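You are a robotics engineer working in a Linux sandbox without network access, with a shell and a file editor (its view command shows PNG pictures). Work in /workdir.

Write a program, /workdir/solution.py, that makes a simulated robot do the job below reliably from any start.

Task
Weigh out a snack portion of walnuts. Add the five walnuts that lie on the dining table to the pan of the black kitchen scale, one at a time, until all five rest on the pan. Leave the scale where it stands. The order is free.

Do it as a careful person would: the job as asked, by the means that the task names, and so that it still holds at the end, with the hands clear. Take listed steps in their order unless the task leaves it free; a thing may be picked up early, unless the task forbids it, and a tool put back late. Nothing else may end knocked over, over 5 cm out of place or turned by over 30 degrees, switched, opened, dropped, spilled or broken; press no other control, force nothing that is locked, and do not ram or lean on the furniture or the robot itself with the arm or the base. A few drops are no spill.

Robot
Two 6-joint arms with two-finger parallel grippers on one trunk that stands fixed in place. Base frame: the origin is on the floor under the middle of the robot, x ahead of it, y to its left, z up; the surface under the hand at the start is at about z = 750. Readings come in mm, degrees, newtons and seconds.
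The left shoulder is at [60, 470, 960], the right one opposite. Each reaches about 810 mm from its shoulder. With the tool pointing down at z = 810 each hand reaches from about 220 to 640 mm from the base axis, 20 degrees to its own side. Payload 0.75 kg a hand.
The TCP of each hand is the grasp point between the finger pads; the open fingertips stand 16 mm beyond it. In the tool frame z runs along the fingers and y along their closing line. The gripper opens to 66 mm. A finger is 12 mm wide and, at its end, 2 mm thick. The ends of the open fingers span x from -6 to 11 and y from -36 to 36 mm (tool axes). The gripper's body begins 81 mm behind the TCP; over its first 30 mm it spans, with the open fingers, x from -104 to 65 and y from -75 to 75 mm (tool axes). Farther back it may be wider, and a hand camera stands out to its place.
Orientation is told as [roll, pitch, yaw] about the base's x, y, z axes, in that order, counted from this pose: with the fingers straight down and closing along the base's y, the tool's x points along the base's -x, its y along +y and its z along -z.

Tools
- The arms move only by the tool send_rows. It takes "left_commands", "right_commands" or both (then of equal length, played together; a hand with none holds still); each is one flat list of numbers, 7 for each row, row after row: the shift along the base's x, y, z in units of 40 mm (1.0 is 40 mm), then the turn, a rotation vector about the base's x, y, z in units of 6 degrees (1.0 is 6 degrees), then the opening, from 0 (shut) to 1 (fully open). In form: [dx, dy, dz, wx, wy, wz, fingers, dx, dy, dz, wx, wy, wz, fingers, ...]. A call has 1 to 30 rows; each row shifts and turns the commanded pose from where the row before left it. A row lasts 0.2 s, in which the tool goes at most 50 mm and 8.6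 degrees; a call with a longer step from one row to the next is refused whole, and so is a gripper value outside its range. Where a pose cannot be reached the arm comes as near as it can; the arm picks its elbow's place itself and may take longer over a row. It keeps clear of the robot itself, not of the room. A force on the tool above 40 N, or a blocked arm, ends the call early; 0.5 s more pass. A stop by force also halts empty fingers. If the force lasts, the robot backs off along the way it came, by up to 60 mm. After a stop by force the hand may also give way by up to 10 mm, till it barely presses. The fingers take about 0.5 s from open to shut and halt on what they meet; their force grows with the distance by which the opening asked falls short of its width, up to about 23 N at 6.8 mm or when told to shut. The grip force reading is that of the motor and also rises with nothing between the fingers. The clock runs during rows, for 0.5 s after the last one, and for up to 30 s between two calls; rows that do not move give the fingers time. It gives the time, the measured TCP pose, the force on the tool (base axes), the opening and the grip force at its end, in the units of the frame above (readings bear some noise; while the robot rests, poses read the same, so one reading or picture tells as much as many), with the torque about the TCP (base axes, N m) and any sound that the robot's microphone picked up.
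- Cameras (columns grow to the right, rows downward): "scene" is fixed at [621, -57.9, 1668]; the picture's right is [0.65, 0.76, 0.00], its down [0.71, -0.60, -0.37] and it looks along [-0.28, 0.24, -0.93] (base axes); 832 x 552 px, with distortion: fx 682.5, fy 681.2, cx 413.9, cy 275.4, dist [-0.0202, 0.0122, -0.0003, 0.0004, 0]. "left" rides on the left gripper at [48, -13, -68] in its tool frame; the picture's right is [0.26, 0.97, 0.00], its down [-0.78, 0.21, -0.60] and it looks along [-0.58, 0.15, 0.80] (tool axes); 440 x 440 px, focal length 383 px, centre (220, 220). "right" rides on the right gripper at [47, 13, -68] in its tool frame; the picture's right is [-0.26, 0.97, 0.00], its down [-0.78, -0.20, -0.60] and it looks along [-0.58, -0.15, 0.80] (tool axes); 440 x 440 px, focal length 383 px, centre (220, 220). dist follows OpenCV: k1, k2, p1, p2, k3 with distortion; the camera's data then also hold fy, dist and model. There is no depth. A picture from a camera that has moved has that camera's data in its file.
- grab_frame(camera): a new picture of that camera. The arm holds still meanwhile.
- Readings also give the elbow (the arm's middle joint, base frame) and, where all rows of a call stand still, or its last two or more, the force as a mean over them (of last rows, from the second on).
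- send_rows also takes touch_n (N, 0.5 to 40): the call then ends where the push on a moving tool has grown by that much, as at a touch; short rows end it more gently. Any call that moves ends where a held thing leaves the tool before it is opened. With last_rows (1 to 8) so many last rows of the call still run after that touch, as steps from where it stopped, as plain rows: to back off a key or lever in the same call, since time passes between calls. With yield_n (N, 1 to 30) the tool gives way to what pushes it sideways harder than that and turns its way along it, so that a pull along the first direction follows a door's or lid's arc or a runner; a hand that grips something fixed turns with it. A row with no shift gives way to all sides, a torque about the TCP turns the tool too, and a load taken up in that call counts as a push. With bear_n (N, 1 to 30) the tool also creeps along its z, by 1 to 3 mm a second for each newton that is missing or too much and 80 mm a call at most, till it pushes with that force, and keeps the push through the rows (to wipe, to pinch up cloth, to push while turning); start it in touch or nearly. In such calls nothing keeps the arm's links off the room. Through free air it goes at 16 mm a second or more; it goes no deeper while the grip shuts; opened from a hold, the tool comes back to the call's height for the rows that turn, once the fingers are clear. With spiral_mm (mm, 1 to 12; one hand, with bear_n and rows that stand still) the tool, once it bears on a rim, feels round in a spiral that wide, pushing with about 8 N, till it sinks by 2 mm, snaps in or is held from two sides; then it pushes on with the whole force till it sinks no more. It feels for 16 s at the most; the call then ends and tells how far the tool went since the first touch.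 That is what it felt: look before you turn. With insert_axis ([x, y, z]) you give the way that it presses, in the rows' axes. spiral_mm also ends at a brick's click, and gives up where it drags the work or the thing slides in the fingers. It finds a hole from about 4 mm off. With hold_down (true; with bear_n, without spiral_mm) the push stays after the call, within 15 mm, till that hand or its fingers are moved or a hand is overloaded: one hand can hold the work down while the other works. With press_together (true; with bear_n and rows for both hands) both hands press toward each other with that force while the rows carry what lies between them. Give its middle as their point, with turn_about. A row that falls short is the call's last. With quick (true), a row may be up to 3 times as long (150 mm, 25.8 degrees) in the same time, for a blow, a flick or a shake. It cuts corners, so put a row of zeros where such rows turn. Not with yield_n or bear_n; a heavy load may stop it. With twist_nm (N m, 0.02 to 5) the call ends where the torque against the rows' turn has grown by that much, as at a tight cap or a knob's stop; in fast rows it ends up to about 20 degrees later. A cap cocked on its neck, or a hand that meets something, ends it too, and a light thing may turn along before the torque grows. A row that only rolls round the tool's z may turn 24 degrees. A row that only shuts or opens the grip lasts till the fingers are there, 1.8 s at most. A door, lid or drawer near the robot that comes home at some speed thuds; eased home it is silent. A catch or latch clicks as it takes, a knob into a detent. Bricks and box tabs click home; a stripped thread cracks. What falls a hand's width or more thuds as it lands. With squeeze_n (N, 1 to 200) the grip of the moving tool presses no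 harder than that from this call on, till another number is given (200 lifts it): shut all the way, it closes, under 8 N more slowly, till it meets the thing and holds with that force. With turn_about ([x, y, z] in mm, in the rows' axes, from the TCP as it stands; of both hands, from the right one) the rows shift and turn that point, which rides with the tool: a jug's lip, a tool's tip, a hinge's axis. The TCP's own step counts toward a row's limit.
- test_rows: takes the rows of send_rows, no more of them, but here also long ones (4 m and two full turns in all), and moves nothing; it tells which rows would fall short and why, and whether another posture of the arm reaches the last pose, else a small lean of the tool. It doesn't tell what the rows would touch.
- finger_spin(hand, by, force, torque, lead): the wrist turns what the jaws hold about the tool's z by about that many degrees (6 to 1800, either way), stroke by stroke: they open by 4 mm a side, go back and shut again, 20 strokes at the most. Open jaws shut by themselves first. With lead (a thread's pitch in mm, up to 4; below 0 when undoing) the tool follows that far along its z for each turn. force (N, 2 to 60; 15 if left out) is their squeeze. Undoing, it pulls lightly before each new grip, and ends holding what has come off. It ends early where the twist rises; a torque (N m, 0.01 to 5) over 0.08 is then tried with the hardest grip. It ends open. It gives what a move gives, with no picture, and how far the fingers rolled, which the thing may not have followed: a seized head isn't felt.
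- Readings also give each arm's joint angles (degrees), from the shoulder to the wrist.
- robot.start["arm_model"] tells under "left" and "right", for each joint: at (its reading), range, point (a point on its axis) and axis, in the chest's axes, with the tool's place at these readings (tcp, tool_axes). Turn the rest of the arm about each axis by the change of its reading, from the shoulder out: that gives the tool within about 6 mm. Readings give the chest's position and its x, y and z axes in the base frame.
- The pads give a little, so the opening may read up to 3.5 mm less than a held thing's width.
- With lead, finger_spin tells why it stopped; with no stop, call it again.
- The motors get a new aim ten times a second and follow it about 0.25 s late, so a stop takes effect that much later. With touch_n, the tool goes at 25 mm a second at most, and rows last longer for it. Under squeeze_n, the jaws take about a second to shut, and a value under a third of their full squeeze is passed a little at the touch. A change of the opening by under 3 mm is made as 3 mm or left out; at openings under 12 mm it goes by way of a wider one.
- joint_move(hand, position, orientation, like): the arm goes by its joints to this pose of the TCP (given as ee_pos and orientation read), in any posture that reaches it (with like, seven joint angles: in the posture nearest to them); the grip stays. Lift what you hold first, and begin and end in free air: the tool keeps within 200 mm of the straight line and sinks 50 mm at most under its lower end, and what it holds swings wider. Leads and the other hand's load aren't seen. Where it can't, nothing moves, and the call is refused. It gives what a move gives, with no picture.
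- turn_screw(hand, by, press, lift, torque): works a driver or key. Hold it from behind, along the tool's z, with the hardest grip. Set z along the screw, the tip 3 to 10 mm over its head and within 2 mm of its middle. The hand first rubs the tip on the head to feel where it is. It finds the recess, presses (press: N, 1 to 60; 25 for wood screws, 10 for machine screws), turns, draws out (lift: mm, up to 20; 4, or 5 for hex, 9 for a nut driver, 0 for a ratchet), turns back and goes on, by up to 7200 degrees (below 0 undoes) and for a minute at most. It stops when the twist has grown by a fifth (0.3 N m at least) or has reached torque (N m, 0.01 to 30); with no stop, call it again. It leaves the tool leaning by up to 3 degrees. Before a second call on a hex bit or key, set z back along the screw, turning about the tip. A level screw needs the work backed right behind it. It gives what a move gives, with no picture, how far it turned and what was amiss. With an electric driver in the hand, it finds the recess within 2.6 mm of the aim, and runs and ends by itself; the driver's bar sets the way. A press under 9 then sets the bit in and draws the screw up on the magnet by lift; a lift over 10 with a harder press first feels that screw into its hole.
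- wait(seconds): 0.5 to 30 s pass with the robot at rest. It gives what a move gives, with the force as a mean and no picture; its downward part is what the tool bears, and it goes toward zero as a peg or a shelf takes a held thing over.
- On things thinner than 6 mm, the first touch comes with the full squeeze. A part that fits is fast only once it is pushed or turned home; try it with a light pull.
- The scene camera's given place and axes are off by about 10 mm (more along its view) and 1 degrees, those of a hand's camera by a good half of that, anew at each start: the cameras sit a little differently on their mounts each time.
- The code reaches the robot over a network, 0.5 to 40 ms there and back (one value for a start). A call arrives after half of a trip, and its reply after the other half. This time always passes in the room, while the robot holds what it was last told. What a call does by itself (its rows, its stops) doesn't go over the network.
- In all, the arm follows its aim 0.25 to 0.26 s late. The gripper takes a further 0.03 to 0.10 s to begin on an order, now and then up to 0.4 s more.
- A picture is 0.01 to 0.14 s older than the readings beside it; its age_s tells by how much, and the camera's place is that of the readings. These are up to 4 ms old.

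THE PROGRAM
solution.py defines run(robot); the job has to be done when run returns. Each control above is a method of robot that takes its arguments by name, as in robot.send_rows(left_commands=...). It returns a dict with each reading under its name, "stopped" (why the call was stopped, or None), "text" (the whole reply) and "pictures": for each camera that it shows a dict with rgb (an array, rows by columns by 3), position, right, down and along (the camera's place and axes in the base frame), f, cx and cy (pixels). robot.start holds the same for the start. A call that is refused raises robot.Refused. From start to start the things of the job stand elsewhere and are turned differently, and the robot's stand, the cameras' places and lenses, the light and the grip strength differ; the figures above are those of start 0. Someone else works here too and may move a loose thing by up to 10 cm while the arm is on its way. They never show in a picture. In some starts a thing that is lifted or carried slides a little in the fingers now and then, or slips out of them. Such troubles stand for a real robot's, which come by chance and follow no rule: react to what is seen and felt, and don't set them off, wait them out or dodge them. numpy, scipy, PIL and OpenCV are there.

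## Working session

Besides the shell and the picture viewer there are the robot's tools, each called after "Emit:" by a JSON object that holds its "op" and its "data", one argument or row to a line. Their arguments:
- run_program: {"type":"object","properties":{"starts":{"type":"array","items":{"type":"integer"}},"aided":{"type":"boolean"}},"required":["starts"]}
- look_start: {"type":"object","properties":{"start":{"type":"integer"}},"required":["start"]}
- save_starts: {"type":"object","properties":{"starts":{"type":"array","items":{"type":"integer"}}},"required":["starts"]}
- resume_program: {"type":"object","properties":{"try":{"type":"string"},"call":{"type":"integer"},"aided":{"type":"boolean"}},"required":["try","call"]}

Start 0 reads:
time_s: 0.0
left_ee_pos: [415.3, 359.3, 999.2]
left_orientation: [0.2, 0.5, -0.2]
left_ft_force: [-0.2, 0.1, -0.4]
left_ft_torque: [-0.02, -0.09, -0.01]
left_gripper_width: 65.9
left_grip_force: 0.0
left_joint angles: [17.3, 3.8, 0.0, 97.1, 0.0, 79.7, 17.1]
left_elbow: [136.1, 446.2, 1255.0]
right_ee_pos: [288.0, -31.1, 1043.6]
right_orientation: [-0.7, 0.3, 0.0]
right_ft_force: [-0.3, 0.6, 0.3]
right_ft_torque: [0.03, 0.03, 0.0]
right_gripper_width: 65.9
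right_grip_force: 0.0
right_joint angles: [62.6, 30.2, 0.0, 49.5, 0.0, 101.2, 62.5]
right_elbow: [153.0, -290.0, 1189.1]
chest position: [-0.1, -0.0, 959.9]
chest axes: [[1.0, -0.0002, 0.0], [0.0002, 1.0, 0.0], [0.0, 0.0, 1.0]]
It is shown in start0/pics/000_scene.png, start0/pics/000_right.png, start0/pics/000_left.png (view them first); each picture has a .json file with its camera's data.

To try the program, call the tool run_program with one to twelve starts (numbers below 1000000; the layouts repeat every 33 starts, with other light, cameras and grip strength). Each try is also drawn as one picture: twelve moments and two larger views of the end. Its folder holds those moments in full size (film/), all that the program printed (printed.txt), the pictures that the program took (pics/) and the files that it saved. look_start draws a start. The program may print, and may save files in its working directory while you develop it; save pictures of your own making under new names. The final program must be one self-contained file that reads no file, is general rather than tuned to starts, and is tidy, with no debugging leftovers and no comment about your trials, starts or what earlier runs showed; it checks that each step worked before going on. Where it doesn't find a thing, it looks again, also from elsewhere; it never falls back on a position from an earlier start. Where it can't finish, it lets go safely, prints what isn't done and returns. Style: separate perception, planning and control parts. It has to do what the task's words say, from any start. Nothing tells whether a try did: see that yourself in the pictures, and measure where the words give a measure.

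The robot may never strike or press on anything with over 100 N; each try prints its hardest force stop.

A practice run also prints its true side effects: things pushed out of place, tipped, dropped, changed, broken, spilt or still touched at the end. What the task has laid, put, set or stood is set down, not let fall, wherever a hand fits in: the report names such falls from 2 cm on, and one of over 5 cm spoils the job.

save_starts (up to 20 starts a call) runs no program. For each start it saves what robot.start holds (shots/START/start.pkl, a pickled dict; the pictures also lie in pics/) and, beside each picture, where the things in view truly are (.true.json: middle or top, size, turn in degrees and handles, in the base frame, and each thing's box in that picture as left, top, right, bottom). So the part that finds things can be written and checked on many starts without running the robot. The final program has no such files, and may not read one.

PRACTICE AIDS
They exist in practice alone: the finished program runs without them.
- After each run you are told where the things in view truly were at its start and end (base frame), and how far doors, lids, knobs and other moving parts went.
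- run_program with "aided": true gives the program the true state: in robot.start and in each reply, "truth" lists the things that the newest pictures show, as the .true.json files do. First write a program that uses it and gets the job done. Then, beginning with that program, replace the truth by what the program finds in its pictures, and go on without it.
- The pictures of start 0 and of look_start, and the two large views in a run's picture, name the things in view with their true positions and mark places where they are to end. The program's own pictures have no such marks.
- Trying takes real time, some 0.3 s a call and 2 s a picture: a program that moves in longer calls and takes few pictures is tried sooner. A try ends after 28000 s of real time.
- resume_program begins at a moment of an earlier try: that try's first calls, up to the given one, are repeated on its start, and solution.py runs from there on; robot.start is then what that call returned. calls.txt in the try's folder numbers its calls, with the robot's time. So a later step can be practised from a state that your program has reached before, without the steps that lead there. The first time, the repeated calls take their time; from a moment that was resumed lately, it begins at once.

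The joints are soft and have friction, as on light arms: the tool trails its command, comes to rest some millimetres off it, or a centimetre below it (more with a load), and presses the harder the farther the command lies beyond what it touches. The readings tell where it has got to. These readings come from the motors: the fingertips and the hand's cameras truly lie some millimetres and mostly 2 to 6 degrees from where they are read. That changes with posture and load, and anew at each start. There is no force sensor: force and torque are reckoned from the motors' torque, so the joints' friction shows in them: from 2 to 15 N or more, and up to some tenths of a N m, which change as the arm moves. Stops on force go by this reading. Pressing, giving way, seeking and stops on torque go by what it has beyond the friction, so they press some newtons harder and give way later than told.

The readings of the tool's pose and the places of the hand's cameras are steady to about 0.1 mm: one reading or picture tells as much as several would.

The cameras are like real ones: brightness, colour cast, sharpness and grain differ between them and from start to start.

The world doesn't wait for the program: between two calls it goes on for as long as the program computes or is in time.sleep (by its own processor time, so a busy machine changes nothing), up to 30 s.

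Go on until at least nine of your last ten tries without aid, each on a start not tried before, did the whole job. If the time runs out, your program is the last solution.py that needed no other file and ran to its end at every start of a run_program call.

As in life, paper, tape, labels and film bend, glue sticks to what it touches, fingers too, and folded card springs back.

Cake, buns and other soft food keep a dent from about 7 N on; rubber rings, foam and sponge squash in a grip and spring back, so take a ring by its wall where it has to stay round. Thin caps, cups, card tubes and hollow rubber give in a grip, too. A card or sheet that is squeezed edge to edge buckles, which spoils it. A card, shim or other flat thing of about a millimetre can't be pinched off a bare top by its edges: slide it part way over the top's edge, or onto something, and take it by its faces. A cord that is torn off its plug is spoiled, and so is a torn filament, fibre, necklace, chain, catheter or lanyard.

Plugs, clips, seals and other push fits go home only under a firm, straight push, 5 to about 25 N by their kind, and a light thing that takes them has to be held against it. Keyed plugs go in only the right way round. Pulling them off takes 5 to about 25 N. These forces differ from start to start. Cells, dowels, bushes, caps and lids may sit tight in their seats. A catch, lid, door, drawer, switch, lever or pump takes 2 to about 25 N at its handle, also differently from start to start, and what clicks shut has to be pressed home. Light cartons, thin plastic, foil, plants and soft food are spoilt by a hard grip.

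```bash
cd /workdir; ls -laR . | head -50; cat start0/pics/*.json; nproc; python3 -c "import cv2, scipy, numpy, sys; print(cv2.__version__, scipy.__version__, numpy.__version__, sys.version)"; pip list 2>/dev/null
```

```text
.:
total 16
drwxr-xr-x  4 agent agent 4096 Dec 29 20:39 .
drwxr-xr-x 22 root  root  4096 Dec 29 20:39 ..
drwxr-xr-x  2 agent agent 4096 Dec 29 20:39 pics
drwxr-xr-x  3 agent agent 4096 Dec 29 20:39 start0

./pics:
total 8
drwxr-xr-x 2 agent agent 4096 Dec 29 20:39 .
drwxr-xr-x 4 agent agent 4096 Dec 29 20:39 ..

./start0:
total 12
drwxr-xr-x 3 agent agent 4096 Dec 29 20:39 .
drwxr-xr-x 4 agent agent 4096 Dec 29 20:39 ..
drwxr-xr-x 2 agent agent 4096 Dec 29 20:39 pics

./start0/pics:
total 1156
drwxr-xr-x 2 agent agent   4096 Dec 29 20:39 .
drwxr-xr-x 3 agent agent   4096 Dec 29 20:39 ..
-rw-r--r-- 1 agent agent    193 Jan  1  1970 000_left.json
-rw-r--r-- 1 agent agent 250715 Jan  1  1970 000_left.png
-rw-r--r-- 1 agent agent    196 Jan  1  1970 000_right.json
-rw-r--r-- 1 agent agent 255569 Jan  1  1970 000_right.png
-rw-r--r-- 1 agent agent    273 Jan  1  1970 000_scene.json
-rw-r--r-- 1 agent agent 650710 Jan  1  1970 000_scene.png
{"position": [368.5, 346.2, 1068.0], "right": [-0.2531, 0.9675, 0.0048], "down": [0.7818, 0.2016, 0.59], "along": [0.5699, 0.153, -0.8073], "f": 382.9, "cx": 220.0, "cy": 220.0, "age_s": 0.017}{"position": [241.3, -17.6, 1111.9], "right": [0.2554, 0.9667, -0.014], "down": [0.7796, -0.1973, 0.5945], "along": [0.5719, -0.1628, -0.804], "f": 382.9, "cx": 220.0, "cy": 220.0, "age_s": 0.033}{"position": [621.0, -57.9, 1668.0], "right": [0.6457, 0.7636, 0.0], "down": [0.7109, -0.6012, -0.3651], "along": [-0.2788, 0.2357, -0.931], "f": 682.5, "cx": 413.9, "cy": 275.4, "fy": 681.2, "dist": [-0.0202, 0.0122, -0.0003, 0.0004, 0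], "model": "radial", "age_s": 0.054}2
4.12.0 1.16.1 2.3.5 3.13.15 (main, Aug  5 2026, 12:25:43) [GCC 15.3.0]
```

View /workdir/start0/pics/000_scene.png

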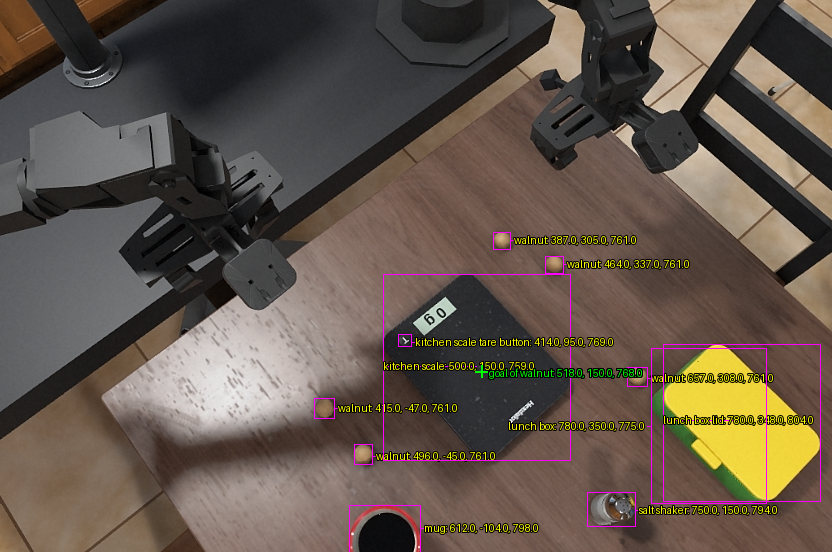

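View /workdir/start0/pics/000_right.png

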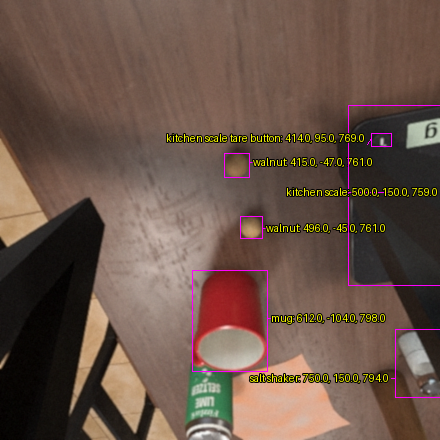

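View /workdir/start0/pics/000_left.png

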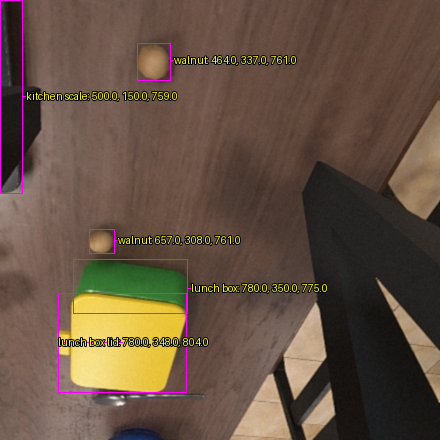

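Emit:
{"op": "save_starts", "data": {
  "starts": [0,1,2,3,4,5,6,7,8,9,10,11,12,13,14,15,16,17,18,19]
}}

```text
shots/0: start.pkl, pics/000_scene.true.json, pics/000_right.true.json, pics/000_left.true.json
shots/1: start.pkl, pics/000_scene.true.json, pics/000_right.true.json, pics/000_left.true.json
shots/2: start.pkl, pics/000_scene.true.json, pics/000_right.true.json, pics/000_left.true.json
shots/3: start.pkl, pics/000_scene.true.json, pics/000_right.true.json, pics/000_left.true.json
shots/4: start.pkl, pics/000_scene.true.json, pics/000_right.true.json, pics/000_left.true.json
shots/5: start.pkl, pics/000_scene.true.json, pics/000_right.true.json, pics/000_left.true.json
shots/6: start.pkl, pics/000_scene.true.json, pics/000_right.true.json, pics/000_left.true.json
shots/7: start.pkl, pics/000_scene.true.json, pics/000_right.true.json, pics/000_left.true.json
shots/8: start.pkl, pics/000_scene.true.json, pics/000_right.true.json, pics/000_left.true.json
shots/9: start.pkl, pics/000_scene.true.json, pics/000_right.true.json, pics/000_left.true.json
shots/10: start.pkl, pics/000_scene.true.json, pics/000_right.true.json, pics/000_left.true.json
shots/11: start.pkl, pics/000_scene.true.json, pics/000_right.true.json, pics/000_left.true.json
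shots/12: start.pkl, pics/000_scene.true.json, pics/000_right.true.json, pics/000_left.true.json
shots/13: start.pkl, pics/000_scene.true.json, pics/000_right.true.json, pics/000_left.true.json
shots/14: start.pkl, pics/000_scene.true.json, pics/000_right.true.json, pics/000_left.true.json
shots/15: start.pkl, pics/000_scene.true.json, pics/000_right.true.json, pics/000_left.true.json
shots/16: start.pkl, pics/000_scene.true.json, pics/000_right.true.json, pics/000_left.true.json
shots/17: start.pkl, pics/000_scene.true.json, pics/000_right.true.json, pics/000_left.true.json
shots/18: start.pkl, pics/000_scene.true.json, pics/000_right.true.json, pics/000_left.true.json
shots/19: start.pkl, pics/000_scene.true.json, pics/000_right.true.json, pics/000_left.true.json
```

```bash
cd /workdir; ls -R shots/0; cat shots/0/pics/000_scene.true.json; echo; python3 -c "
import pickle
s=pickle.load(open('shots/0/start.pkl','rb'))
for k,v in s.items():
    if k=='pictures':
        for c,p in v.items(): print(c,{a:(b if a!='rgb' else b.shape) for a,b in p.items()})
    else: print(k,':',v)
"
```

```text
shots/0:
pics
start.pkl

shots/0/pics:
000_left.json
000_left.png
000_left.true.json
000_right.json
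000_right.png
000_right.true.json
000_scene.json
000_scene.png
000_scene.true.json
{"time_s": 0.0, "things": [{"name": "walnut", "centre": [415.0, -47.0, 761.0], "size": [26.0, 26.0, 22.0], "yaw": 171.0, "tilt": 0, "foot_top_z": [750.0, 772.0], "box": [314, 398, 334, 418]}, {"name": "kitchen scale pan", "top": [518.0, 150.0, 768.0], "size": [146.0, 140.0], "yaw": -90.0}, {"name": "walnut", "centre": [496.0, -45.0, 761.0], "size": [26.0, 26.0, 22.0], "yaw": 117.0, "tilt": 0, "foot_top_z": [750.0, 772.0], "box": [354, 444, 372, 464]}, {"name": "walnut", "centre": [657.0, 308.0, 761.0], "size": [26.0, 26.0, 22.0], "yaw": 56.0, "tilt": 0, "foot_top_z": [750.0, 772.0], "box": [627, 367, 647, 386]}, {"name": "walnut", "centre": [464.0, 337.0, 761.0], "size": [26.0, 26.0, 22.0], "yaw": 32.0, "tilt": 0, "foot_top_z": [750.0, 772.0], "box": [545, 256, 563, 273]}, {"name": "walnut", "centre": [387.0, 305.0, 761.0], "size": [26.0, 26.0, 22.0], "yaw": -109.0, "tilt": 0, "foot_top_z": [750.0, 772.0], "box": [493, 232, 510, 249]}, {"name": "kitchen scale", "centre": [500.0, 150.0, 759.0], "size": [170.0, 220.0, 18.0], "yaw": -90.0, "tilt": 0, "foot_top_z": [750.0, 768.0], "box": [383, 274, 570, 460]}, {"name": "kitchen scale tare button", "centre": [414.0, 95.0, 769.0], "handles": [[414.0, 95.0, 771.0]], "moves": "slides", "axis": [0.0, 0.0, -1.0], "now": -0.0, "shut_open": [0.0, 2.0], "box": [398, 334, 411, 346]}, {"name": "mug", "centre": [612.0, -104.0, 798.0], "size": [119.0, 80.0, 95.0], "yaw": -50.0, "tilt": 0, "foot_top_z": [750.0, 845.0], "handles": [[646.0, -145.0, 804.0]], "box": [349, 505, 420, 555]}, {"name": "lunch box lid", "centre": [780.0, 348.0, 804.0], "handles": [[780.0, 281.0, 804.0]], "moves": "turns", "axis": [-1.0, 0.0, 0.0], "pivot": [780.0, 410.0, 808.0], "now":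 -0.0, "shut_open": [0.0, 130.0], "box": [663, 344, 820, 501]}, {"name": "lunch box", "centre": [780.0, 350.0, 775.0], "size": [180.0, 120.0, 50.0], "yaw": 0.0, "tilt": 0, "foot_top_z": [750.0, 800.0], "box": [651, 348, 766, 503]}, {"name": "salt shaker", "centre": [750.0, 150.0, 794.0], "size": [42.0, 42.0, 88.0], "yaw": -90.0, "tilt": 0, "foot_top_z": [750.0, 838.0], "box": [587, 492, 635, 526]}]}
stopped : None
text : time_s: 0.0
left_ee_pos: [415.3, 359.3, 999.2]
left_orientation: [0.2, 0.5, -0.2]
left_ft_force: [-0.2, 0.1, -0.4]
left_ft_torque: [-0.02, -0.09, -0.01]
left_gripper_width: 65.9
left_grip_force: 0.0
left_joint angles: [17.3, 3.8, 0.0, 97.1, 0.0, 79.7, 17.1]
left_elbow: [136.1, 446.2, 1255.0]
right_ee_pos: [288.0, -31.1, 1043.6]
right_orientation: [-0.7, 0.3, 0.0]
right_ft_force: [-0.3, 0.6, 0.3]
right_ft_torque: [0.03, 0.03, 0.0]
right_gripper_width: 65.9
right_grip_force: 0.0
right_joint angles: [62.6, 30.2, 0.0, 49.5, 0.0, 101.2, 62.5]
right_elbow: [153.0, -290.0, 1189.1]
chest position: [-0.1, -0.0, 959.9]
chest axes: [[1.0, -0.0002, 0.0], [0.0002, 1.0, 0.0], [0.0, 0.0, 1.0]]
time_s : 0.0
left_ee_pos : [415.3, 359.3, 999.2]
left_orientation : [0.2, 0.5, -0.2]
left_ft_force : [-0.2, 0.1, -0.4]
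left_ft_torque : [-0.02, -0.09, -0.01]
left_gripper_width : 65.9
left_grip_force : 0.0
left_joint angles : [17.3, 3.8, 0.0, 97.1, 0.0, 79.7, 17.1]
left_elbow : [136.1, 446.2, 1255.0]
right_ee_pos : [288.0, -31.1, 1043.6]
right_orientation : [-0.7, 0.3, 0.0]
right_ft_force : [-0.3, 0.6, 0.3]
right_ft_torque : [0.03, 0.03, 0.0]
right_gripper_width : 65.9
right_grip_force : 0.0
right_joint angles : [62.6, 30.2, 0.0, 49.5, 0.0, 101.2, 62.5]
right_elbow : [153.0, -290.0, 1189.1]
chest position : [-0.1, -0.0, 959.9]
chest axes : [[1.0, -0.0002, 0.0], [0.0002, 1.0, 0.0], [0.0, 0.0, 1.0]]
scene {'position': array([ 621. ,  -57.9, 1668. ]), 'right': array([0.6457, 0.7636, 0.    ]), 'down': array([ 0.7109, -0.6012, -0.3651]), 'along': array([-0.2788,  0.2357, -0.931 ]), 'f': 682.5, 'cx': 413.9, 'cy': 275.4, 'fy': 681.2, 'dist': array([-0.0202,  0.0122, -0.0003,  0.0004,  0.    ]), 'model': 'radial', 'age_s': 0.054, 'rgb': (552, 832, 3)}
right {'position': array([ 241.3,  -17.6, 1111.9]), 'right': array([ 0.2554,  0.9667, -0.014 ]), 'down': array([ 0.7796, -0.1973,  0.5945]), 'along': array([ 0.5719, -0.1628, -0.804 ]), 'f': 382.9, 'cx': 220.0, 'cy': 220.0, 'age_s': 0.033, 'rgb': (440, 440, 3)}
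left {'position': array([ 368.5,  346.2, 1068. ]), 'right': array([-0.2531,  0.9675,  0.0048]), 'down': array([0.7818, 0.2016, 0.59  ]), 'along': array([ 0.5699,  0.153 , -0.8073]), 'f': 382.9, 'cx': 220.0, 'cy': 220.0, 'age_s': 0.017, 'rgb': (440, 440, 3)}
arm_model : {'left': {'at': [17.29, 3.8, 0.0, 97.05, 0.01, 79.7, 17.09], 'range': [[-175.0, 175.0], [-104.0, 70.0], [0.0, 0.0], [2.0, 178.0], [-175.0, 175.0], [-105.0, 126.0], [-175.0, 175.0]], 'point': [[60.0, 470.0, -48.1], [60.0, 470.0, 0.0], [60.0, 470.0, 0.0], [135.7, 446.4, 295.4], [323.3, 388.1, 257.7], [417.1, 358.9, 238.9], [416.1, 359.2, 134.2]], 'axis': [[0.0, 0.0, -1.0], [0.2971, 0.9548, 0.0], [0.0, 0.0, 0.0], [0.2971, 0.9548, 0.0], [-0.9378, 0.2918, 0.1883], [0.2971, 0.9548, -0.0002], [0.0093, -0.0027, 1.0]], 'slides': [False, False, False, False, False, False, False], 'tcp': [415.3, 359.4, 39.2], 'tool_axes': [[-1.0, 0.0025, 0.0085], [0.0025, 1.0, 0.0027], [-0.0085, 0.0027, -1.0]]}, 'right': {'at': [62.56, 30.21, 0.0, 49.45, -0.02, 101.15, 62.45], 'range': [[-175.0, 175.0], [-104.0, 70.0], [0.0, 0.0], [2.0, 178.0], [-175.0, 175.0], [-105.0, 126.0], [-175.0, 175.0]], 'point': [[60.0, -470.0, -48.0], [60.0, -470.0, 0.0], [60.0, -470.0, 0.0], [153.3, -290.4, 229.3], [244.0, -115.8, 265.2], [289.3, -28.5, 283.1], [288.7, -29.8, 178.4]], 'axis': [[0.0, 0.0, 1.0], [-0.8875, 0.4609, 0.0], [0.0, 0.0, 0.0], [-0.8875, 0.4609, 0.0], [0.4534, 0.8731, 0.1795], [-0.8874, 0.4609, -0.0004], [-0.0062, -0.0128, -0.9999]], 'slides': [False, False, False, False, False, False, False], 'tcp': [288.1, -31.0, 83.4], 'tool_axes': [[-1.0, -0.0009, 0.0054], [-0.001, 0.9999, -0.0128], [-0.0054, -0.0128, -0.9999]]}}
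```

Emit:
{"op": "save_starts", "data": {
  "starts": [20,21,22,23,24,25,26,27,28,29,30,31,32,33,34,35,36,37,38,39]
}}

```text
shots/20: start.pkl, pics/000_scene.true.json, pics/000_right.true.json, pics/000_left.true.json
shots/21: start.pkl, pics/000_scene.true.json, pics/000_right.true.json, pics/000_left.true.json
shots/22: start.pkl, pics/000_scene.true.json, pics/000_right.true.json, pics/000_left.true.json
shots/23: start.pkl, pics/000_scene.true.json, pics/000_right.true.json, pics/000_left.true.json
shots/24: start.pkl, pics/000_scene.true.json, pics/000_right.true.json, pics/000_left.true.json
shots/25: start.pkl, pics/000_scene.true.json, pics/000_right.true.json, pics/000_left.true.json
shots/26: start.pkl, pics/000_scene.true.json, pics/000_right.true.json, pics/000_left.true.json
shots/27: start.pkl, pics/000_scene.true.json, pics/000_right.true.json, pics/000_left.true.json
shots/28: start.pkl, pics/000_scene.true.json, pics/000_right.true.json, pics/000_left.true.json
shots/29: start.pkl, pics/000_scene.true.json, pics/000_right.true.json, pics/000_left.true.json
shots/30: start.pkl, pics/000_scene.true.json, pics/000_right.true.json, pics/000_left.true.json
shots/31: start.pkl, pics/000_scene.true.json, pics/000_right.true.json, pics/000_left.true.json
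shots/32: start.pkl, pics/000_scene.true.json, pics/000_right.true.json, pics/000_left.true.json
shots/33: start.pkl, pics/000_scene.true.json, pics/000_right.true.json, pics/000_left.true.json
shots/34: start.pkl, pics/000_scene.true.json, pics/000_right.true.json, pics/000_left.true.json
shots/35: start.pkl, pics/000_scene.true.json, pics/000_right.true.json, pics/000_left.true.json
shots/36: start.pkl, pics/000_scene.true.json, pics/000_right.true.json, pics/000_left.true.json
shots/37: start.pkl, pics/000_scene.true.json, pics/000_right.true.json, pics/000_left.true.json
shots/38: start.pkl, pics/000_scene.true.json, pics/000_right.true.json, pics/000_left.true.json
shots/39: start.pkl, pics/000_scene.true.json, pics/000_right.true.json, pics/000_left.true.json
```

```bash
cd /workdir; mkdir -p my; cat > my/mont.py <<'E'
import pickle,cv2,numpy as np,sys
def mont(ids,cam,out,cols=3,sc=0.75):
    ims=[]
    for i in ids:
        s=pickle.load(open(f'shots/{i}/start.pkl','rb'))
        im=s['pictures'][cam]['rgb'][:,:,::-1].copy()
        im=cv2.resize(im,None,fx=sc,fy=sc,interpolation=cv2.INTER_AREA)
        cv2.putText(im,str(i),(5,25),0,0.9,(0,255,255),2)
        ims.append(im)
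    while len(ims)%cols: ims.append(ims[0]*0)
    cv2.imwrite(out,np.vstack([np.hstack(ims[k:k+cols]) for k in range(0,len(ims),cols)]))
if __name__=='__main__':
    mont(range(0,9),'scene','my/m0.png')
    mont(range(9,18),'scene','my/m1.png')
E
python3 my/mont.py
```

```text
(no output)
```

View /workdir/my/m0.png

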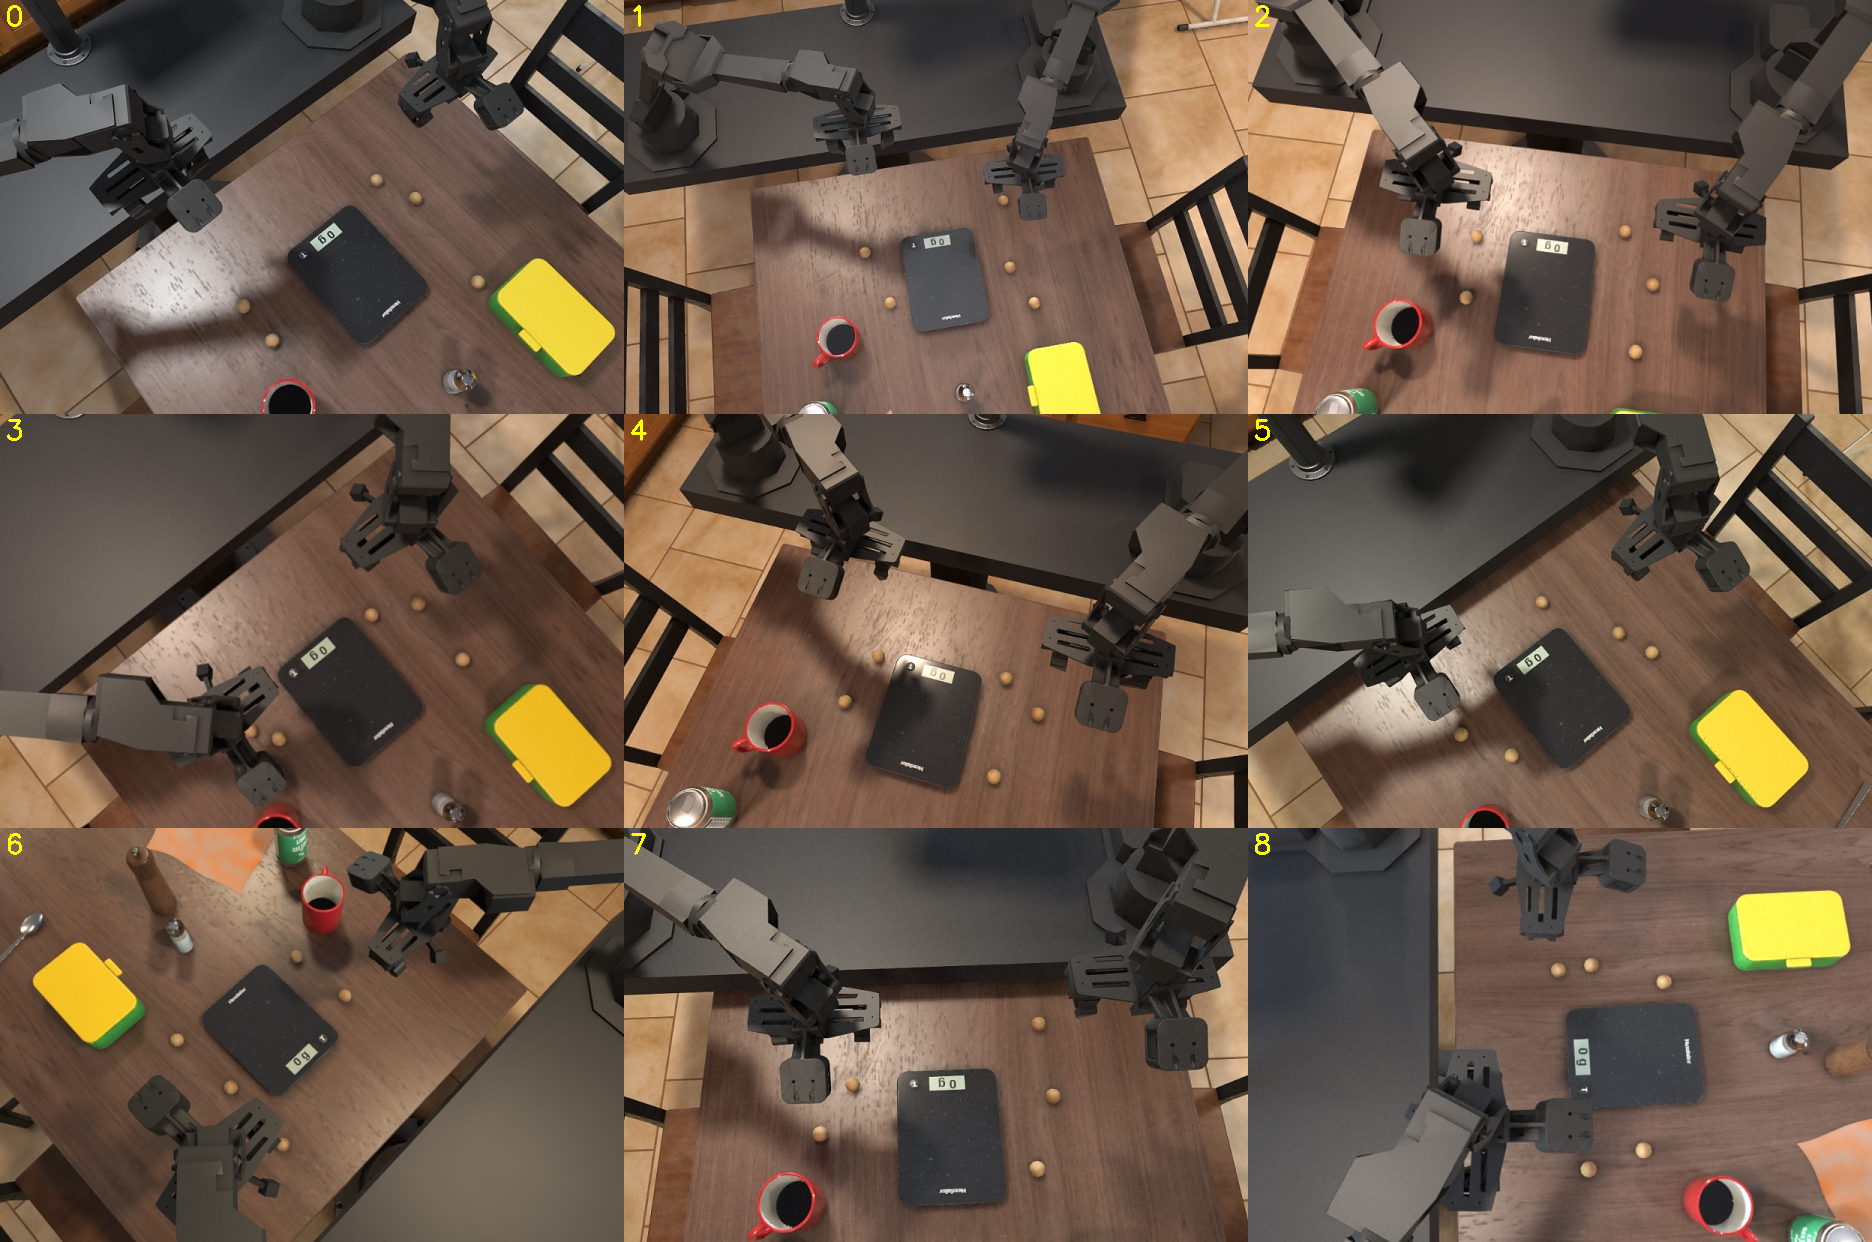

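View /workdir/my/m1.png

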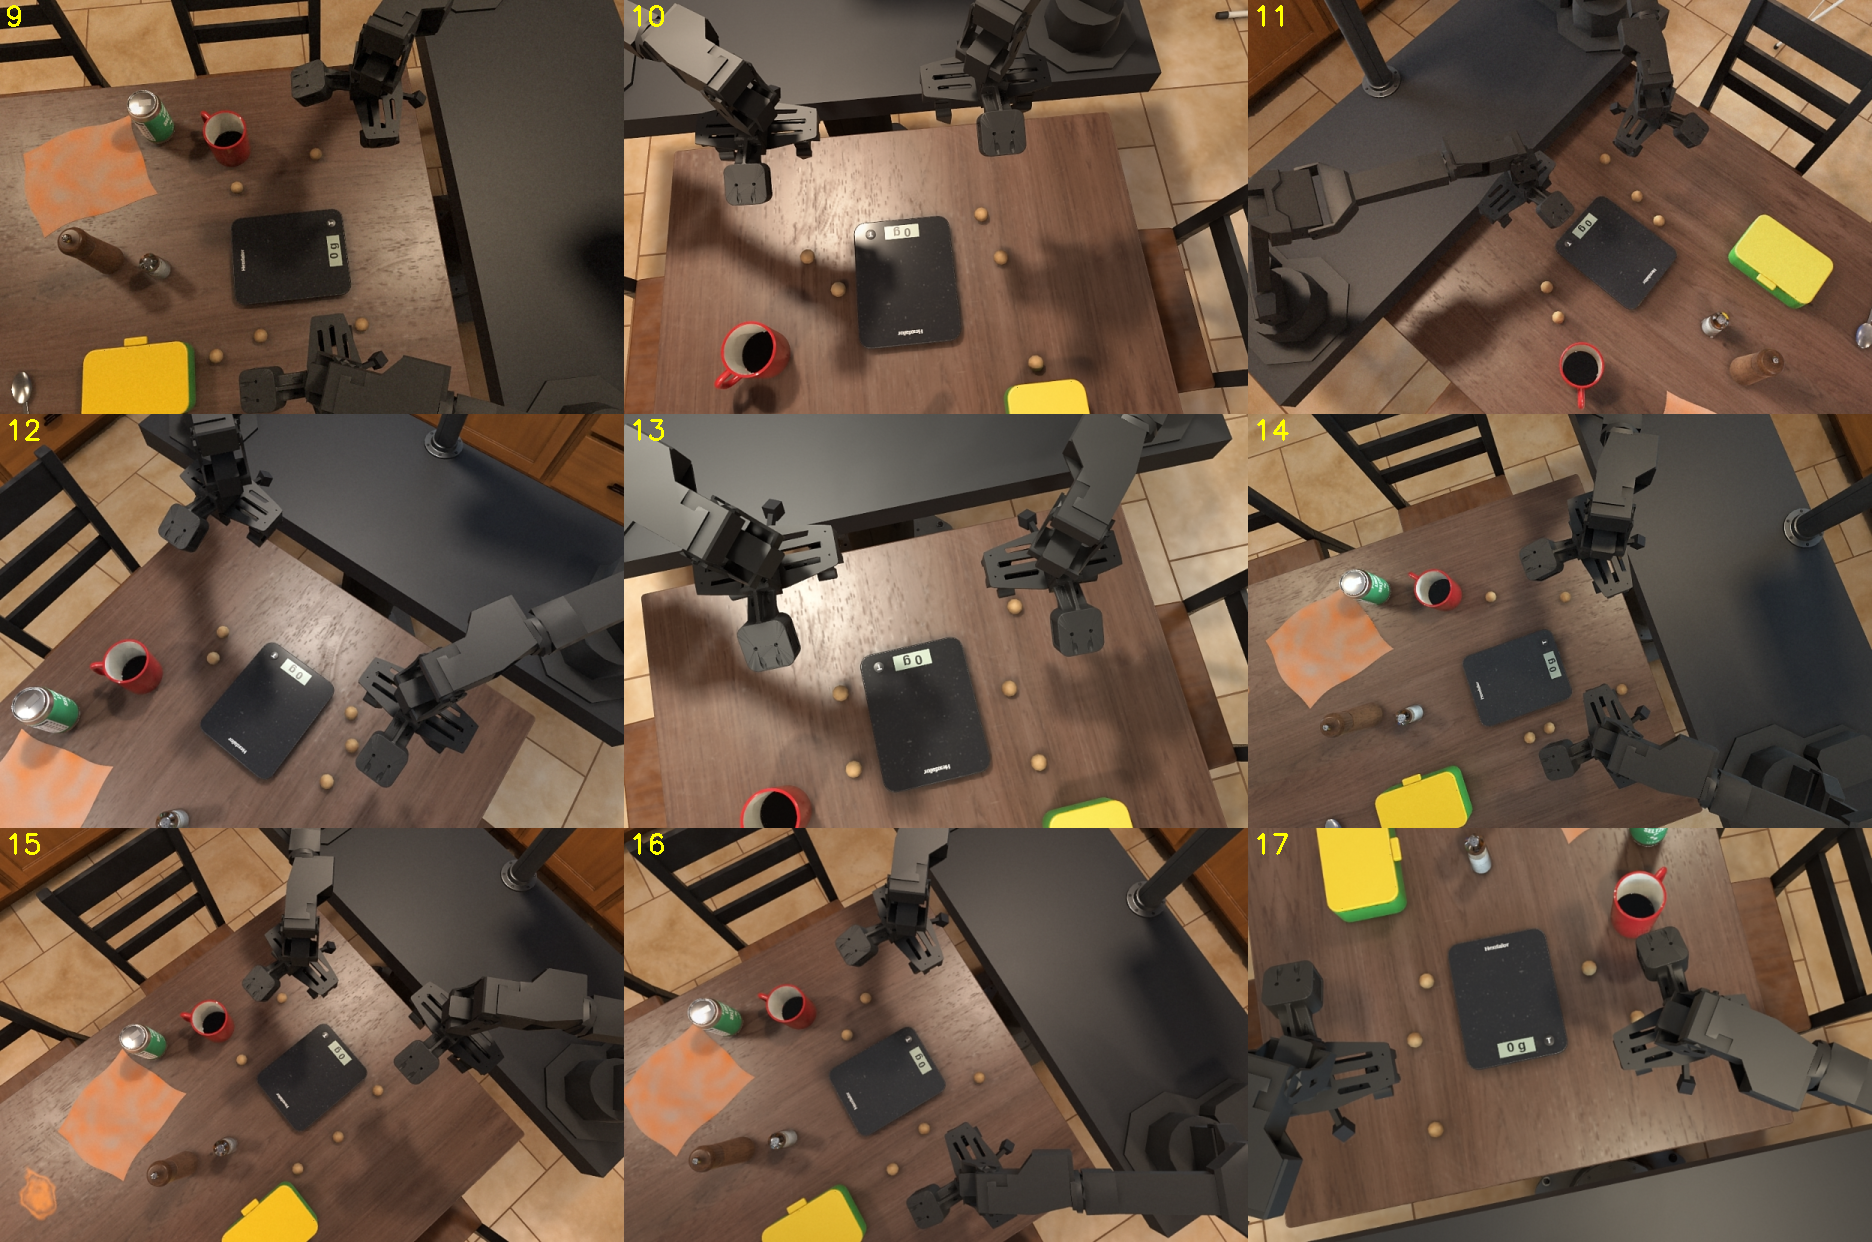

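```bash
cd /workdir; cat > my/truth.py <<'E'
import json,pickle,numpy as np
def things(i):
    out=[]
    for c in ['scene','left','right']:
        for t in json.load(open(f'/workdir/shots/{i}/pics/000_{c}.true.json'))['things']:
            key=(t['name'],tuple(t.get('centre',t.get('top'))))
            if key not in [o[0] for o in out]: out.append((key,t))
    return [o[1] for o in out]
def start(i): return pickle.load(open(f'/workdir/shots/{i}/start.pkl','rb'))
if __name__=='__main__':
    names={}
    for i in range(40):
        T=things(i); s=start(i)
        w=[t for t in T if t['name']=='walnut']
        sc=[t for t in T if t['name']=='kitchen scale'][0]
        print(i,'scale',sc['centre'],sc['yaw'],'W',sorted([tuple(int(v) for v in t['centre']) for t in w],key=lambda p:p[1]),set(tuple(t['size']) for t in w))
        for t in T: names.setdefault(t['name'],[]).append(t)
    for n,l in names.items():
        c=np.array([t.get('centre',t.get('top')) for t in l])
        print(n,len(l),c.min(0),c.max(0),l[0].get('size'))
    for i in range(0,40,3):
        s=start(i); p=s['pictures']['scene']
        print(i,s['left_ee_pos'],s['right_ee_pos'],s['left_orientation'],s['right_orientation'],p['position'],p['f'],p['rgb'].shape,s['chest position'], s['pictures']['left']['f'])
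E
python3 my/truth.py
```

```text
0 scale [500.0, 150.0, 759.0] -90.0 W [(415, -47, 761), (496, -45, 761), (387, 305, 761), (657, 308, 761), (464, 337, 761)] {(26.0, 26.0, 22.0)}
1 scale [500.0, 100.0, 759.0] -90.0 W [(409, -68, 761), (534, -28, 761), (500, 254, 761), (337, 273, 761), (589, 290, 761)] {(26.0, 26.0, 22.0)}
2 scale [500.0, 50.0, 759.0] -90.0 W [(411, -102, 761), (533, -100, 761), (362, 190, 761), (590, 229, 761), (461, 252, 761)] {(26.0, 26.0, 22.0)}
3 scale [500.0, 50.0, 759.0] -90.0 W [(442, -127, 761), (485, -97, 761), (422, 168, 761), (586, 241, 761), (460, 246, 761)] {(26.0, 26.0, 22.0)}
4 scale [500.0, 50.0, 759.0] -90.0 W [(511, -106, 761), (407, -74, 761), (386, 178, 761), (568, 194, 761), (438, 249, 761)] {(26.0, 26.0, 22.0)}
5 scale [450.0, 100.0, 759.0] -90.0 W [(390, -86, 761), (477, -37, 761), (282, 186, 761), (424, 264, 761), (493, 289, 761)] {(26.0, 26.0, 22.0)}
6 scale [500.0, 50.0, 759.0] -90.0 W [(446, -99, 761), (572, -90, 761), (469, 179, 761), (328, 183, 761), (607, 190, 761)] {(26.0, 26.0, 22.0)}
7 scale [450.0, 100.0, 759.0] -90.0 W [(440, -113, 761), (357, -61, 761), (511, 239, 761), (259, 269, 761), (392, 279, 761)] {(26.0, 26.0, 22.0)}
8 scale [500.0, 50.0, 759.0] -90.0 W [(414, -131, 761), (504, -106, 761), (564, 176, 761), (383, 207, 761), (441, 213, 761)] {(26.0, 26.0, 22.0)}
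9 scale [500.0, 100.0, 759.0] -90.0 W [(427, -109, 761), (594, -52, 761), (380, 242, 761), (567, 243, 761), (650, 270, 761)] {(26.0, 26.0, 22.0)}
10 scale [500.0, 100.0, 759.0] -90.0 W [(440, -69, 761), (504, -17, 761), (393, 245, 761), (476, 269, 761), (659, 300, 761)] {(26.0, 26.0, 22.0)}
11 scale [450.0, 50.0, 759.0] -90.0 W [(449, -139, 761), (389, -106, 761), (480, 168, 761), (407, 184, 761), (293, 211, 761)] {(26.0, 26.0, 22.0)}
12 scale [500.0, 50.0, 759.0] -90.0 W [(436, -123, 761), (490, -101, 761), (413, 182, 761), (541, 218, 761), (462, 218, 761)] {(26.0, 26.0, 22.0)}
13 scale [500.0, 0.0, 759.0] -90.0 W [(561, -126, 761), (440, -124, 761), (493, 143, 761), (616, 159, 761), (362, 187, 761)] {(26.0, 26.0, 22.0)}
14 scale [500.0, 100.0, 759.0] -90.0 W [(499, -99, 761), (333, -40, 761), (282, 206, 761), (468, 233, 761), (517, 239, 761)] {(26.0, 26.0, 22.0)}
15 scale [500.0, 50.0, 759.0] -90.0 W [(433, -148, 761), (605, -88, 761), (402, 175, 761), (659, 191, 761), (543, 196, 761)] {(26.0, 26.0, 22.0)}
16 scale [500.0, 50.0, 759.0] -90.0 W [(450, -142, 761), (529, -87, 761), (319, 150, 761), (483, 184, 761), (585, 223, 761)] {(26.0, 26.0, 22.0)}
17 scale [500.0, 150.0, 759.0] -90.0 W [(423, -57, 761), (524, 4, 761), (558, 279, 761), (309, 306, 761), (462, 315, 761)] {(26.0, 26.0, 22.0)}
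18 scale [500.0, 100.0, 759.0] -90.0 W [(393, -88, 761), (496, -63, 761), (275, 257, 761), (548, 278, 761), (458, 297, 761)] {(26.0, 26.0, 22.0)}
19 scale [550.0, 100.0, 759.0] -90.0 W [(407, -87, 761), (555, -27, 761), (599, 236, 761), (527, 281, 761), (341, 342, 761)] {(26.0, 26.0, 22.0)}
20 scale [500.0, 0.0, 759.0] -90.0 W [(408, -123, 761), (491, -122, 761), (547, 131, 761), (459, 209, 761), (311, 215, 761)] {(26.0, 26.0, 22.0)}
21 scale [500.0, 0.0, 759.0] -90.0 W [(453, -171, 761), (525, -125, 761), (626, 146, 761), (490, 176, 761), (392, 197, 761)] {(26.0, 26.0, 22.0)}
22 scale [389.0, -389.0, 759.0] -135.0 W [(341, -518, 761), (247, -438, 761), (547, -377, 761), (532, -247, 761), (384, -187, 761)] {(26.0, 26.0, 22.0)}
23 scale [450.0, 100.0, 759.0] -90.0 W [(407, -99, 761), (512, -47, 761), (590, 155, 761), (443, 219, 761), (335, 223, 761)] {(26.0, 26.0, 22.0)}
24 scale [450.0, 100.0, 759.0] -90.0 W [(373, -24, 761), (490, -22, 761), (431, 225, 761), (280, 255, 761), (556, 270, 761)] {(26.0, 26.0, 22.0)}
25 scale [500.0, 50.0, 759.0] -90.0 W [(451, -131, 761), (514, -130, 761), (559, 210, 761), (475, 213, 761), (348, 236, 761)] {(26.0, 26.0, 22.0)}
26 scale [550.0, 100.0, 759.0] -90.0 W [(529, -108, 761), (459, -19, 761), (501, 263, 761), (372, 269, 761), (627, 280, 761)] {(26.0, 26.0, 22.0)}
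27 scale [550.0, 100.0, 759.0] -90.0 W [(461, -66, 761), (538, -32, 761), (409, 215, 761), (523, 262, 761), (627, 272, 761)] {(26.0, 26.0, 22.0)}
28 scale [450.0, 100.0, 759.0] -90.0 W [(467, -39, 761), (365, -32, 761), (268, 154, 761), (440, 255, 761), (498, 296, 761)] {(26.0, 26.0, 22.0)}
29 scale [500.0, 50.0, 759.0] -90.0 W [(425, -89, 761), (517, -80, 761), (290, 144, 761), (567, 184, 761), (456, 235, 761)] {(26.0, 26.0, 22.0)}
30 scale [500.0, 50.0, 759.0] -90.0 W [(445, -128, 761), (496, -100, 761), (351, 131, 761), (560, 218, 761), (464, 246, 761)] {(26.0, 26.0, 22.0)}
31 scale [550.0, 100.0, 759.0] -90.0 W [(370, -75, 761), (538, -29, 761), (325, 248, 761), (573, 287, 761), (429, 307, 761)] {(26.0, 26.0, 22.0)}
32 scale [550.0, 0.0, 759.0] -90.0 W [(510, -174, 761), (633, -146, 761), (659, 124, 761), (536, 150, 761), (465, 181, 761)] {(26.0, 26.0, 22.0)}
33 scale [500.0, 150.0, 759.0] -90.0 W [(415, -47, 761), (496, -45, 761), (387, 305, 761), (657, 308, 761), (464, 337, 761)] {(26.0, 26.0, 22.0)}
34 scale [500.0, 100.0, 759.0] -90.0 W [(409, -68, 761), (534, -28, 761), (500, 254, 761), (337, 273, 761), (589, 290, 761)] {(26.0, 26.0, 22.0)}
35 scale [500.0, 50.0, 759.0] -90.0 W [(411, -102, 761), (533, -100, 761), (362, 190, 761), (590, 229, 761), (461, 252, 761)] {(26.0, 26.0, 22.0)}
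36 scale [500.0, 50.0, 759.0] -90.0 W [(442, -127, 761), (485, -97, 761), (422, 168, 761), (586, 241, 761), (460, 246, 761)] {(26.0, 26.0, 22.0)}
37 scale [500.0, 50.0, 759.0] -90.0 W [(511, -106, 761), (407, -74, 761), (386, 178, 761), (568, 194, 761), (438, 249, 761)] {(26.0, 26.0, 22.0)}
38 scale [450.0, 100.0, 759.0] -90.0 W [(390, -86, 761), (477, -37, 761), (282, 186, 761), (424, 264, 761), (493, 289, 761)] {(26.0, 26.0, 22.0)}
39 scale [500.0, 50.0, 759.0] -90.0 W [(446, -99, 761), (572, -90, 761), (469, 179, 761), (328, 183, 761), (607, 190, 761)] {(26.0, 26.0, 22.0)}
walnut 200 [ 247. -518.  761.] [659. 342. 761.] [26.0, 26.0, 22.0]
kitchen scale pan 40 [ 402. -402.  768.] [568. 150. 768.] [146.0, 140.0]
kitchen scale 40 [ 389. -389.  759.] [550. 150. 759.] [170.0, 220.0, 18.0]
kitchen scale tare button 40 [ 289. -367.  769.] [464.  95. 769.] None
mug 40 [ 288. -648.  798.] [ 662. -104.  798.] [119.0, 80.0, 95.0]
lunch box lid 20 [730. 198. 804.] [780. 348. 804.] None
lunch box 17 [730. 250. 775.] [780. 350. 775.] [180.0, 120.0, 50.0]
salt shaker 23 [ 566. -566.  794.] [750. 150. 794.] [42.0, 42.0, 88.0]
empty seltzer can 10 [ 700. -250.  811.] [ 750. -150.  811.] [66.0, 66.0, 122.0]
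0 [415.3, 359.3, 999.2] [288.0, -31.1, 1043.6] [0.2, 0.5, -0.2] [-0.7, 0.3, 0.0] [ 621.   -57.9 1668. ] 682.5 (552, 832, 3) [-0.1, -0.0, 959.9] 382.9
3 [364.6, 205.2, 1000.8] [405.2, -101.0, 950.3] [0.5, 0.5, 0.0] [-0.6, 0.5, 0.1] [ 445.6    8.9 1658.8] 683.9 (552, 832, 3) [0.2, -0.1, 959.8] 382.9
6 [337.0, 247.7, 1021.4] [391.4, -147.0, 964.6] [0.4, 0.5, -0.1] [-0.5, 0.3, 0.1] [ 264.9  176.2 1619.8] 640.4 (552, 832, 3) [0.1, 0.1, 960.0] 382.9
9 [447.9, 315.6, 964.1] [352.6, -32.9, 1015.6] [0.2, 0.7, -0.1] [-0.7, 0.4, 0.0] [ 473.   294.  1673.2] 633.9 (552, 832, 3) [0.1, -0.1, 959.8] 382.9
12 [419.3, 255.4, 964.3] [339.6, -101.2, 1022.7] [0.4, 0.5, 0.0] [-0.6, 0.5, 0.0] [ 604.9  216.4 1601.9] 581.1 (552, 832, 3) [-0.2, 0.1, 959.9] 382.9
15 [317.5, 157.8, 1028.8] [405.6, -98.9, 951.5] [0.6, 0.4, 0.0] [-0.5, 0.5, 0.1] [ 565.9  127.8 1657.9] 490.9 (552, 832, 3) [-0.1, -0.1, 960.1] 382.9
18 [381.6, 248.0, 949.1] [281.4, -68.4, 1024.1] [0.2, 0.5, -0.1] [-0.7, 0.3, 0.1] [ 569.1  -32.7 1642.4] 558.1 (552, 832, 3) [-0.1, 0.2, 960.2] 382.9
21 [327.3, 136.2, 1029.0] [339.2, -101.1, 1032.7] [0.6, 0.4, -0.1] [-0.7, 0.4, -0.1] [ 639.3  -94.5 1623. ] 722.0 (552, 832, 3) [-0.0, -0.0, 960.0] 382.9
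24 [366.9, 336.4, 960.5] [288.1, -22.5, 921.9] [0.2, 0.6, 0.0] [-0.6, 0.4, 0.2] [ 488.4  100.5 1659.3] 701.5 (552, 832, 3) [-0.1, -0.0, 960.0] 382.9
27 [362.4, 209.8, 1034.3] [347.5, -66.5, 965.7] [0.4, 0.4, 0.0] [-0.6, 0.4, 0.1] [ 556.7 -155.8 1613.1] 722.0 (552, 832, 3) [0.1, 0.2, 960.1] 382.9
30 [346.8, 234.4, 1045.3] [396.1, -132.8, 944.5] [0.4, 0.4, -0.1] [-0.6, 0.5, 0.1] [ 664.9  -66.5 1594. ] 658.0 (552, 832, 3) [-0.1, 0.2, 960.0] 382.9
33 [353.2, 348.2, 954.9] [288.4, -26.2, 947.7] [0.2, 0.4, -0.1] [-0.7, 0.3, 0.1] [ 333.   -85.5 1679.4] 548.3 (552, 832, 3) [0.1, -0.0, 960.1] 382.9
36 [395.0, 202.9, 951.8] [347.2, -69.1, 973.2] [0.5, 0.5, -0.1] [-0.7, 0.4, 0.0] [ 509.5 -105.9 1636.5] 667.9 (552, 832, 3) [0.0, -0.0, 959.9] 382.9
39 [319.8, 152.3, 1023.0] [340.1, -97.6, 982.1] [0.6, 0.5, -0.1] [-0.5, 0.4, 0.1] [ 593.5 -335.5 1911. ] 722.0 (552, 832, 3) [0.0, -0.2, 959.9] 382.9
```

```bash
cd /workdir; python3 -c "
import sys; sys.path.insert(0,'my')
from mont import *
mont([22,23,32,39,19,21],'scene','my/m2.png')
from truth import *
s=start(22); print(s['text']); print(things(22))
"
```

```text
time_s: 0.0
left_ee_pos: [290.1, -3.8, 1051.4]
left_orientation: [0.8, 0.3, -0.1]
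left_ft_force: [0.5, -0.4, -0.3]
left_ft_torque: [-0.03, -0.01, -0.01]
left_gripper_width: 66.0
left_grip_force: 0.0
left_joint angles: [64.1, 46.0, 0.0, 19.2, 0.0, 115.6, 64.0]
left_elbow: [171.8, 239.0, 1125.1]
right_ee_pos: [258.1, -359.2, 979.9]
right_orientation: [-0.1, 0.4, 0.1]
right_ft_force: [-1.2, -0.2, -0.2]
right_ft_torque: [-0.05, 0.06, 0.0]
right_gripper_width: 66.0
right_grip_force: 0.1
right_joint angles: [29.1, -22.7, 0.0, 128.2, 0.1, 74.9, 28.9]
right_elbow: [7.0, -499.0, 1260.0]
chest position: [-0.1, -0.1, 959.9]
chest axes: [[1.0, 0.0, 0.0], [0.0, 1.0, 0.0], [0.0, 0.0, 1.0]]
[{'name': 'walnut', 'centre': [247.0, -438.0, 761.0], 'size': [26.0, 26.0, 22.0], 'yaw': 5.0, 'tilt': 0, 'foot_top_z': [750.0, 772.0], 'box': [327, 253, 343, 268]}, {'name': 'kitchen scale pan', 'top': [402.0, -402.0, 768.0], 'size': [146.0, 140.0], 'yaw': -135.0}, {'name': 'walnut', 'centre': [341.0, -518.0, 761.0], 'size': [26.0, 26.0, 22.0], 'yaw': -156.0, 'tilt': 0, 'foot_top_z': [750.0, 772.0], 'box': [280, 313, 296, 329]}, {'name': 'walnut', 'centre': [547.0, -377.0, 761.0], 'size': [26.0, 26.0, 22.0], 'yaw': -10.0, 'tilt': 0, 'foot_top_z': [750.0, 772.0], 'box': [375, 440, 391, 457]}, {'name': 'walnut', 'centre': [532.0, -247.0, 761.0], 'size': [26.0, 26.0, 22.0], 'yaw': -133.0, 'tilt': 0, 'foot_top_z': [750.0, 772.0], 'box': [459, 424, 475, 441]}, {'name': 'walnut', 'centre': [384.0, -187.0, 761.0], 'size': [26.0, 26.0, 22.0], 'yaw': -50.0, 'tilt': 0, 'foot_top_z': [750.0, 772.0], 'box': [488, 326, 505, 342]}, {'name': 'kitchen scale tare button', 'centre': [289.0, -367.0, 769.0], 'handles': [[289.0, -367.0, 771.0]], 'moves': 'slides', 'axis': [0.0, 0.0, -1.0], 'now': -0.0, 'shut_open': [0.0, 2.0]}, {'name': 'kitchen scale', 'centre': [389.0, -389.0, 759.0], 'size': [170.0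, 220.0, 18.0], 'yaw': -135.0, 'tilt': 0, 'foot_top_z': [750.0, 768.0], 'box': [287, 276, 451, 431]}, {'name': 'mug', 'centre': [288.0, -648.0, 798.0], 'size': [119.0, 80.0, 95.0], 'yaw': -95.0, 'tilt': 0, 'foot_top_z': [750.0, 845.0], 'handles': [[284.0, -700.0, 804.0]], 'box': [155, 259, 243, 319]}, {'name': 'salt shaker', 'centre': [566.0, -566.0, 794.0], 'size': [42.0, 42.0, 88.0], 'yaw': -135.0, 'tilt': 0, 'foot_top_z': [750.0, 838.0], 'box': [236, 454, 276, 489]}]
```

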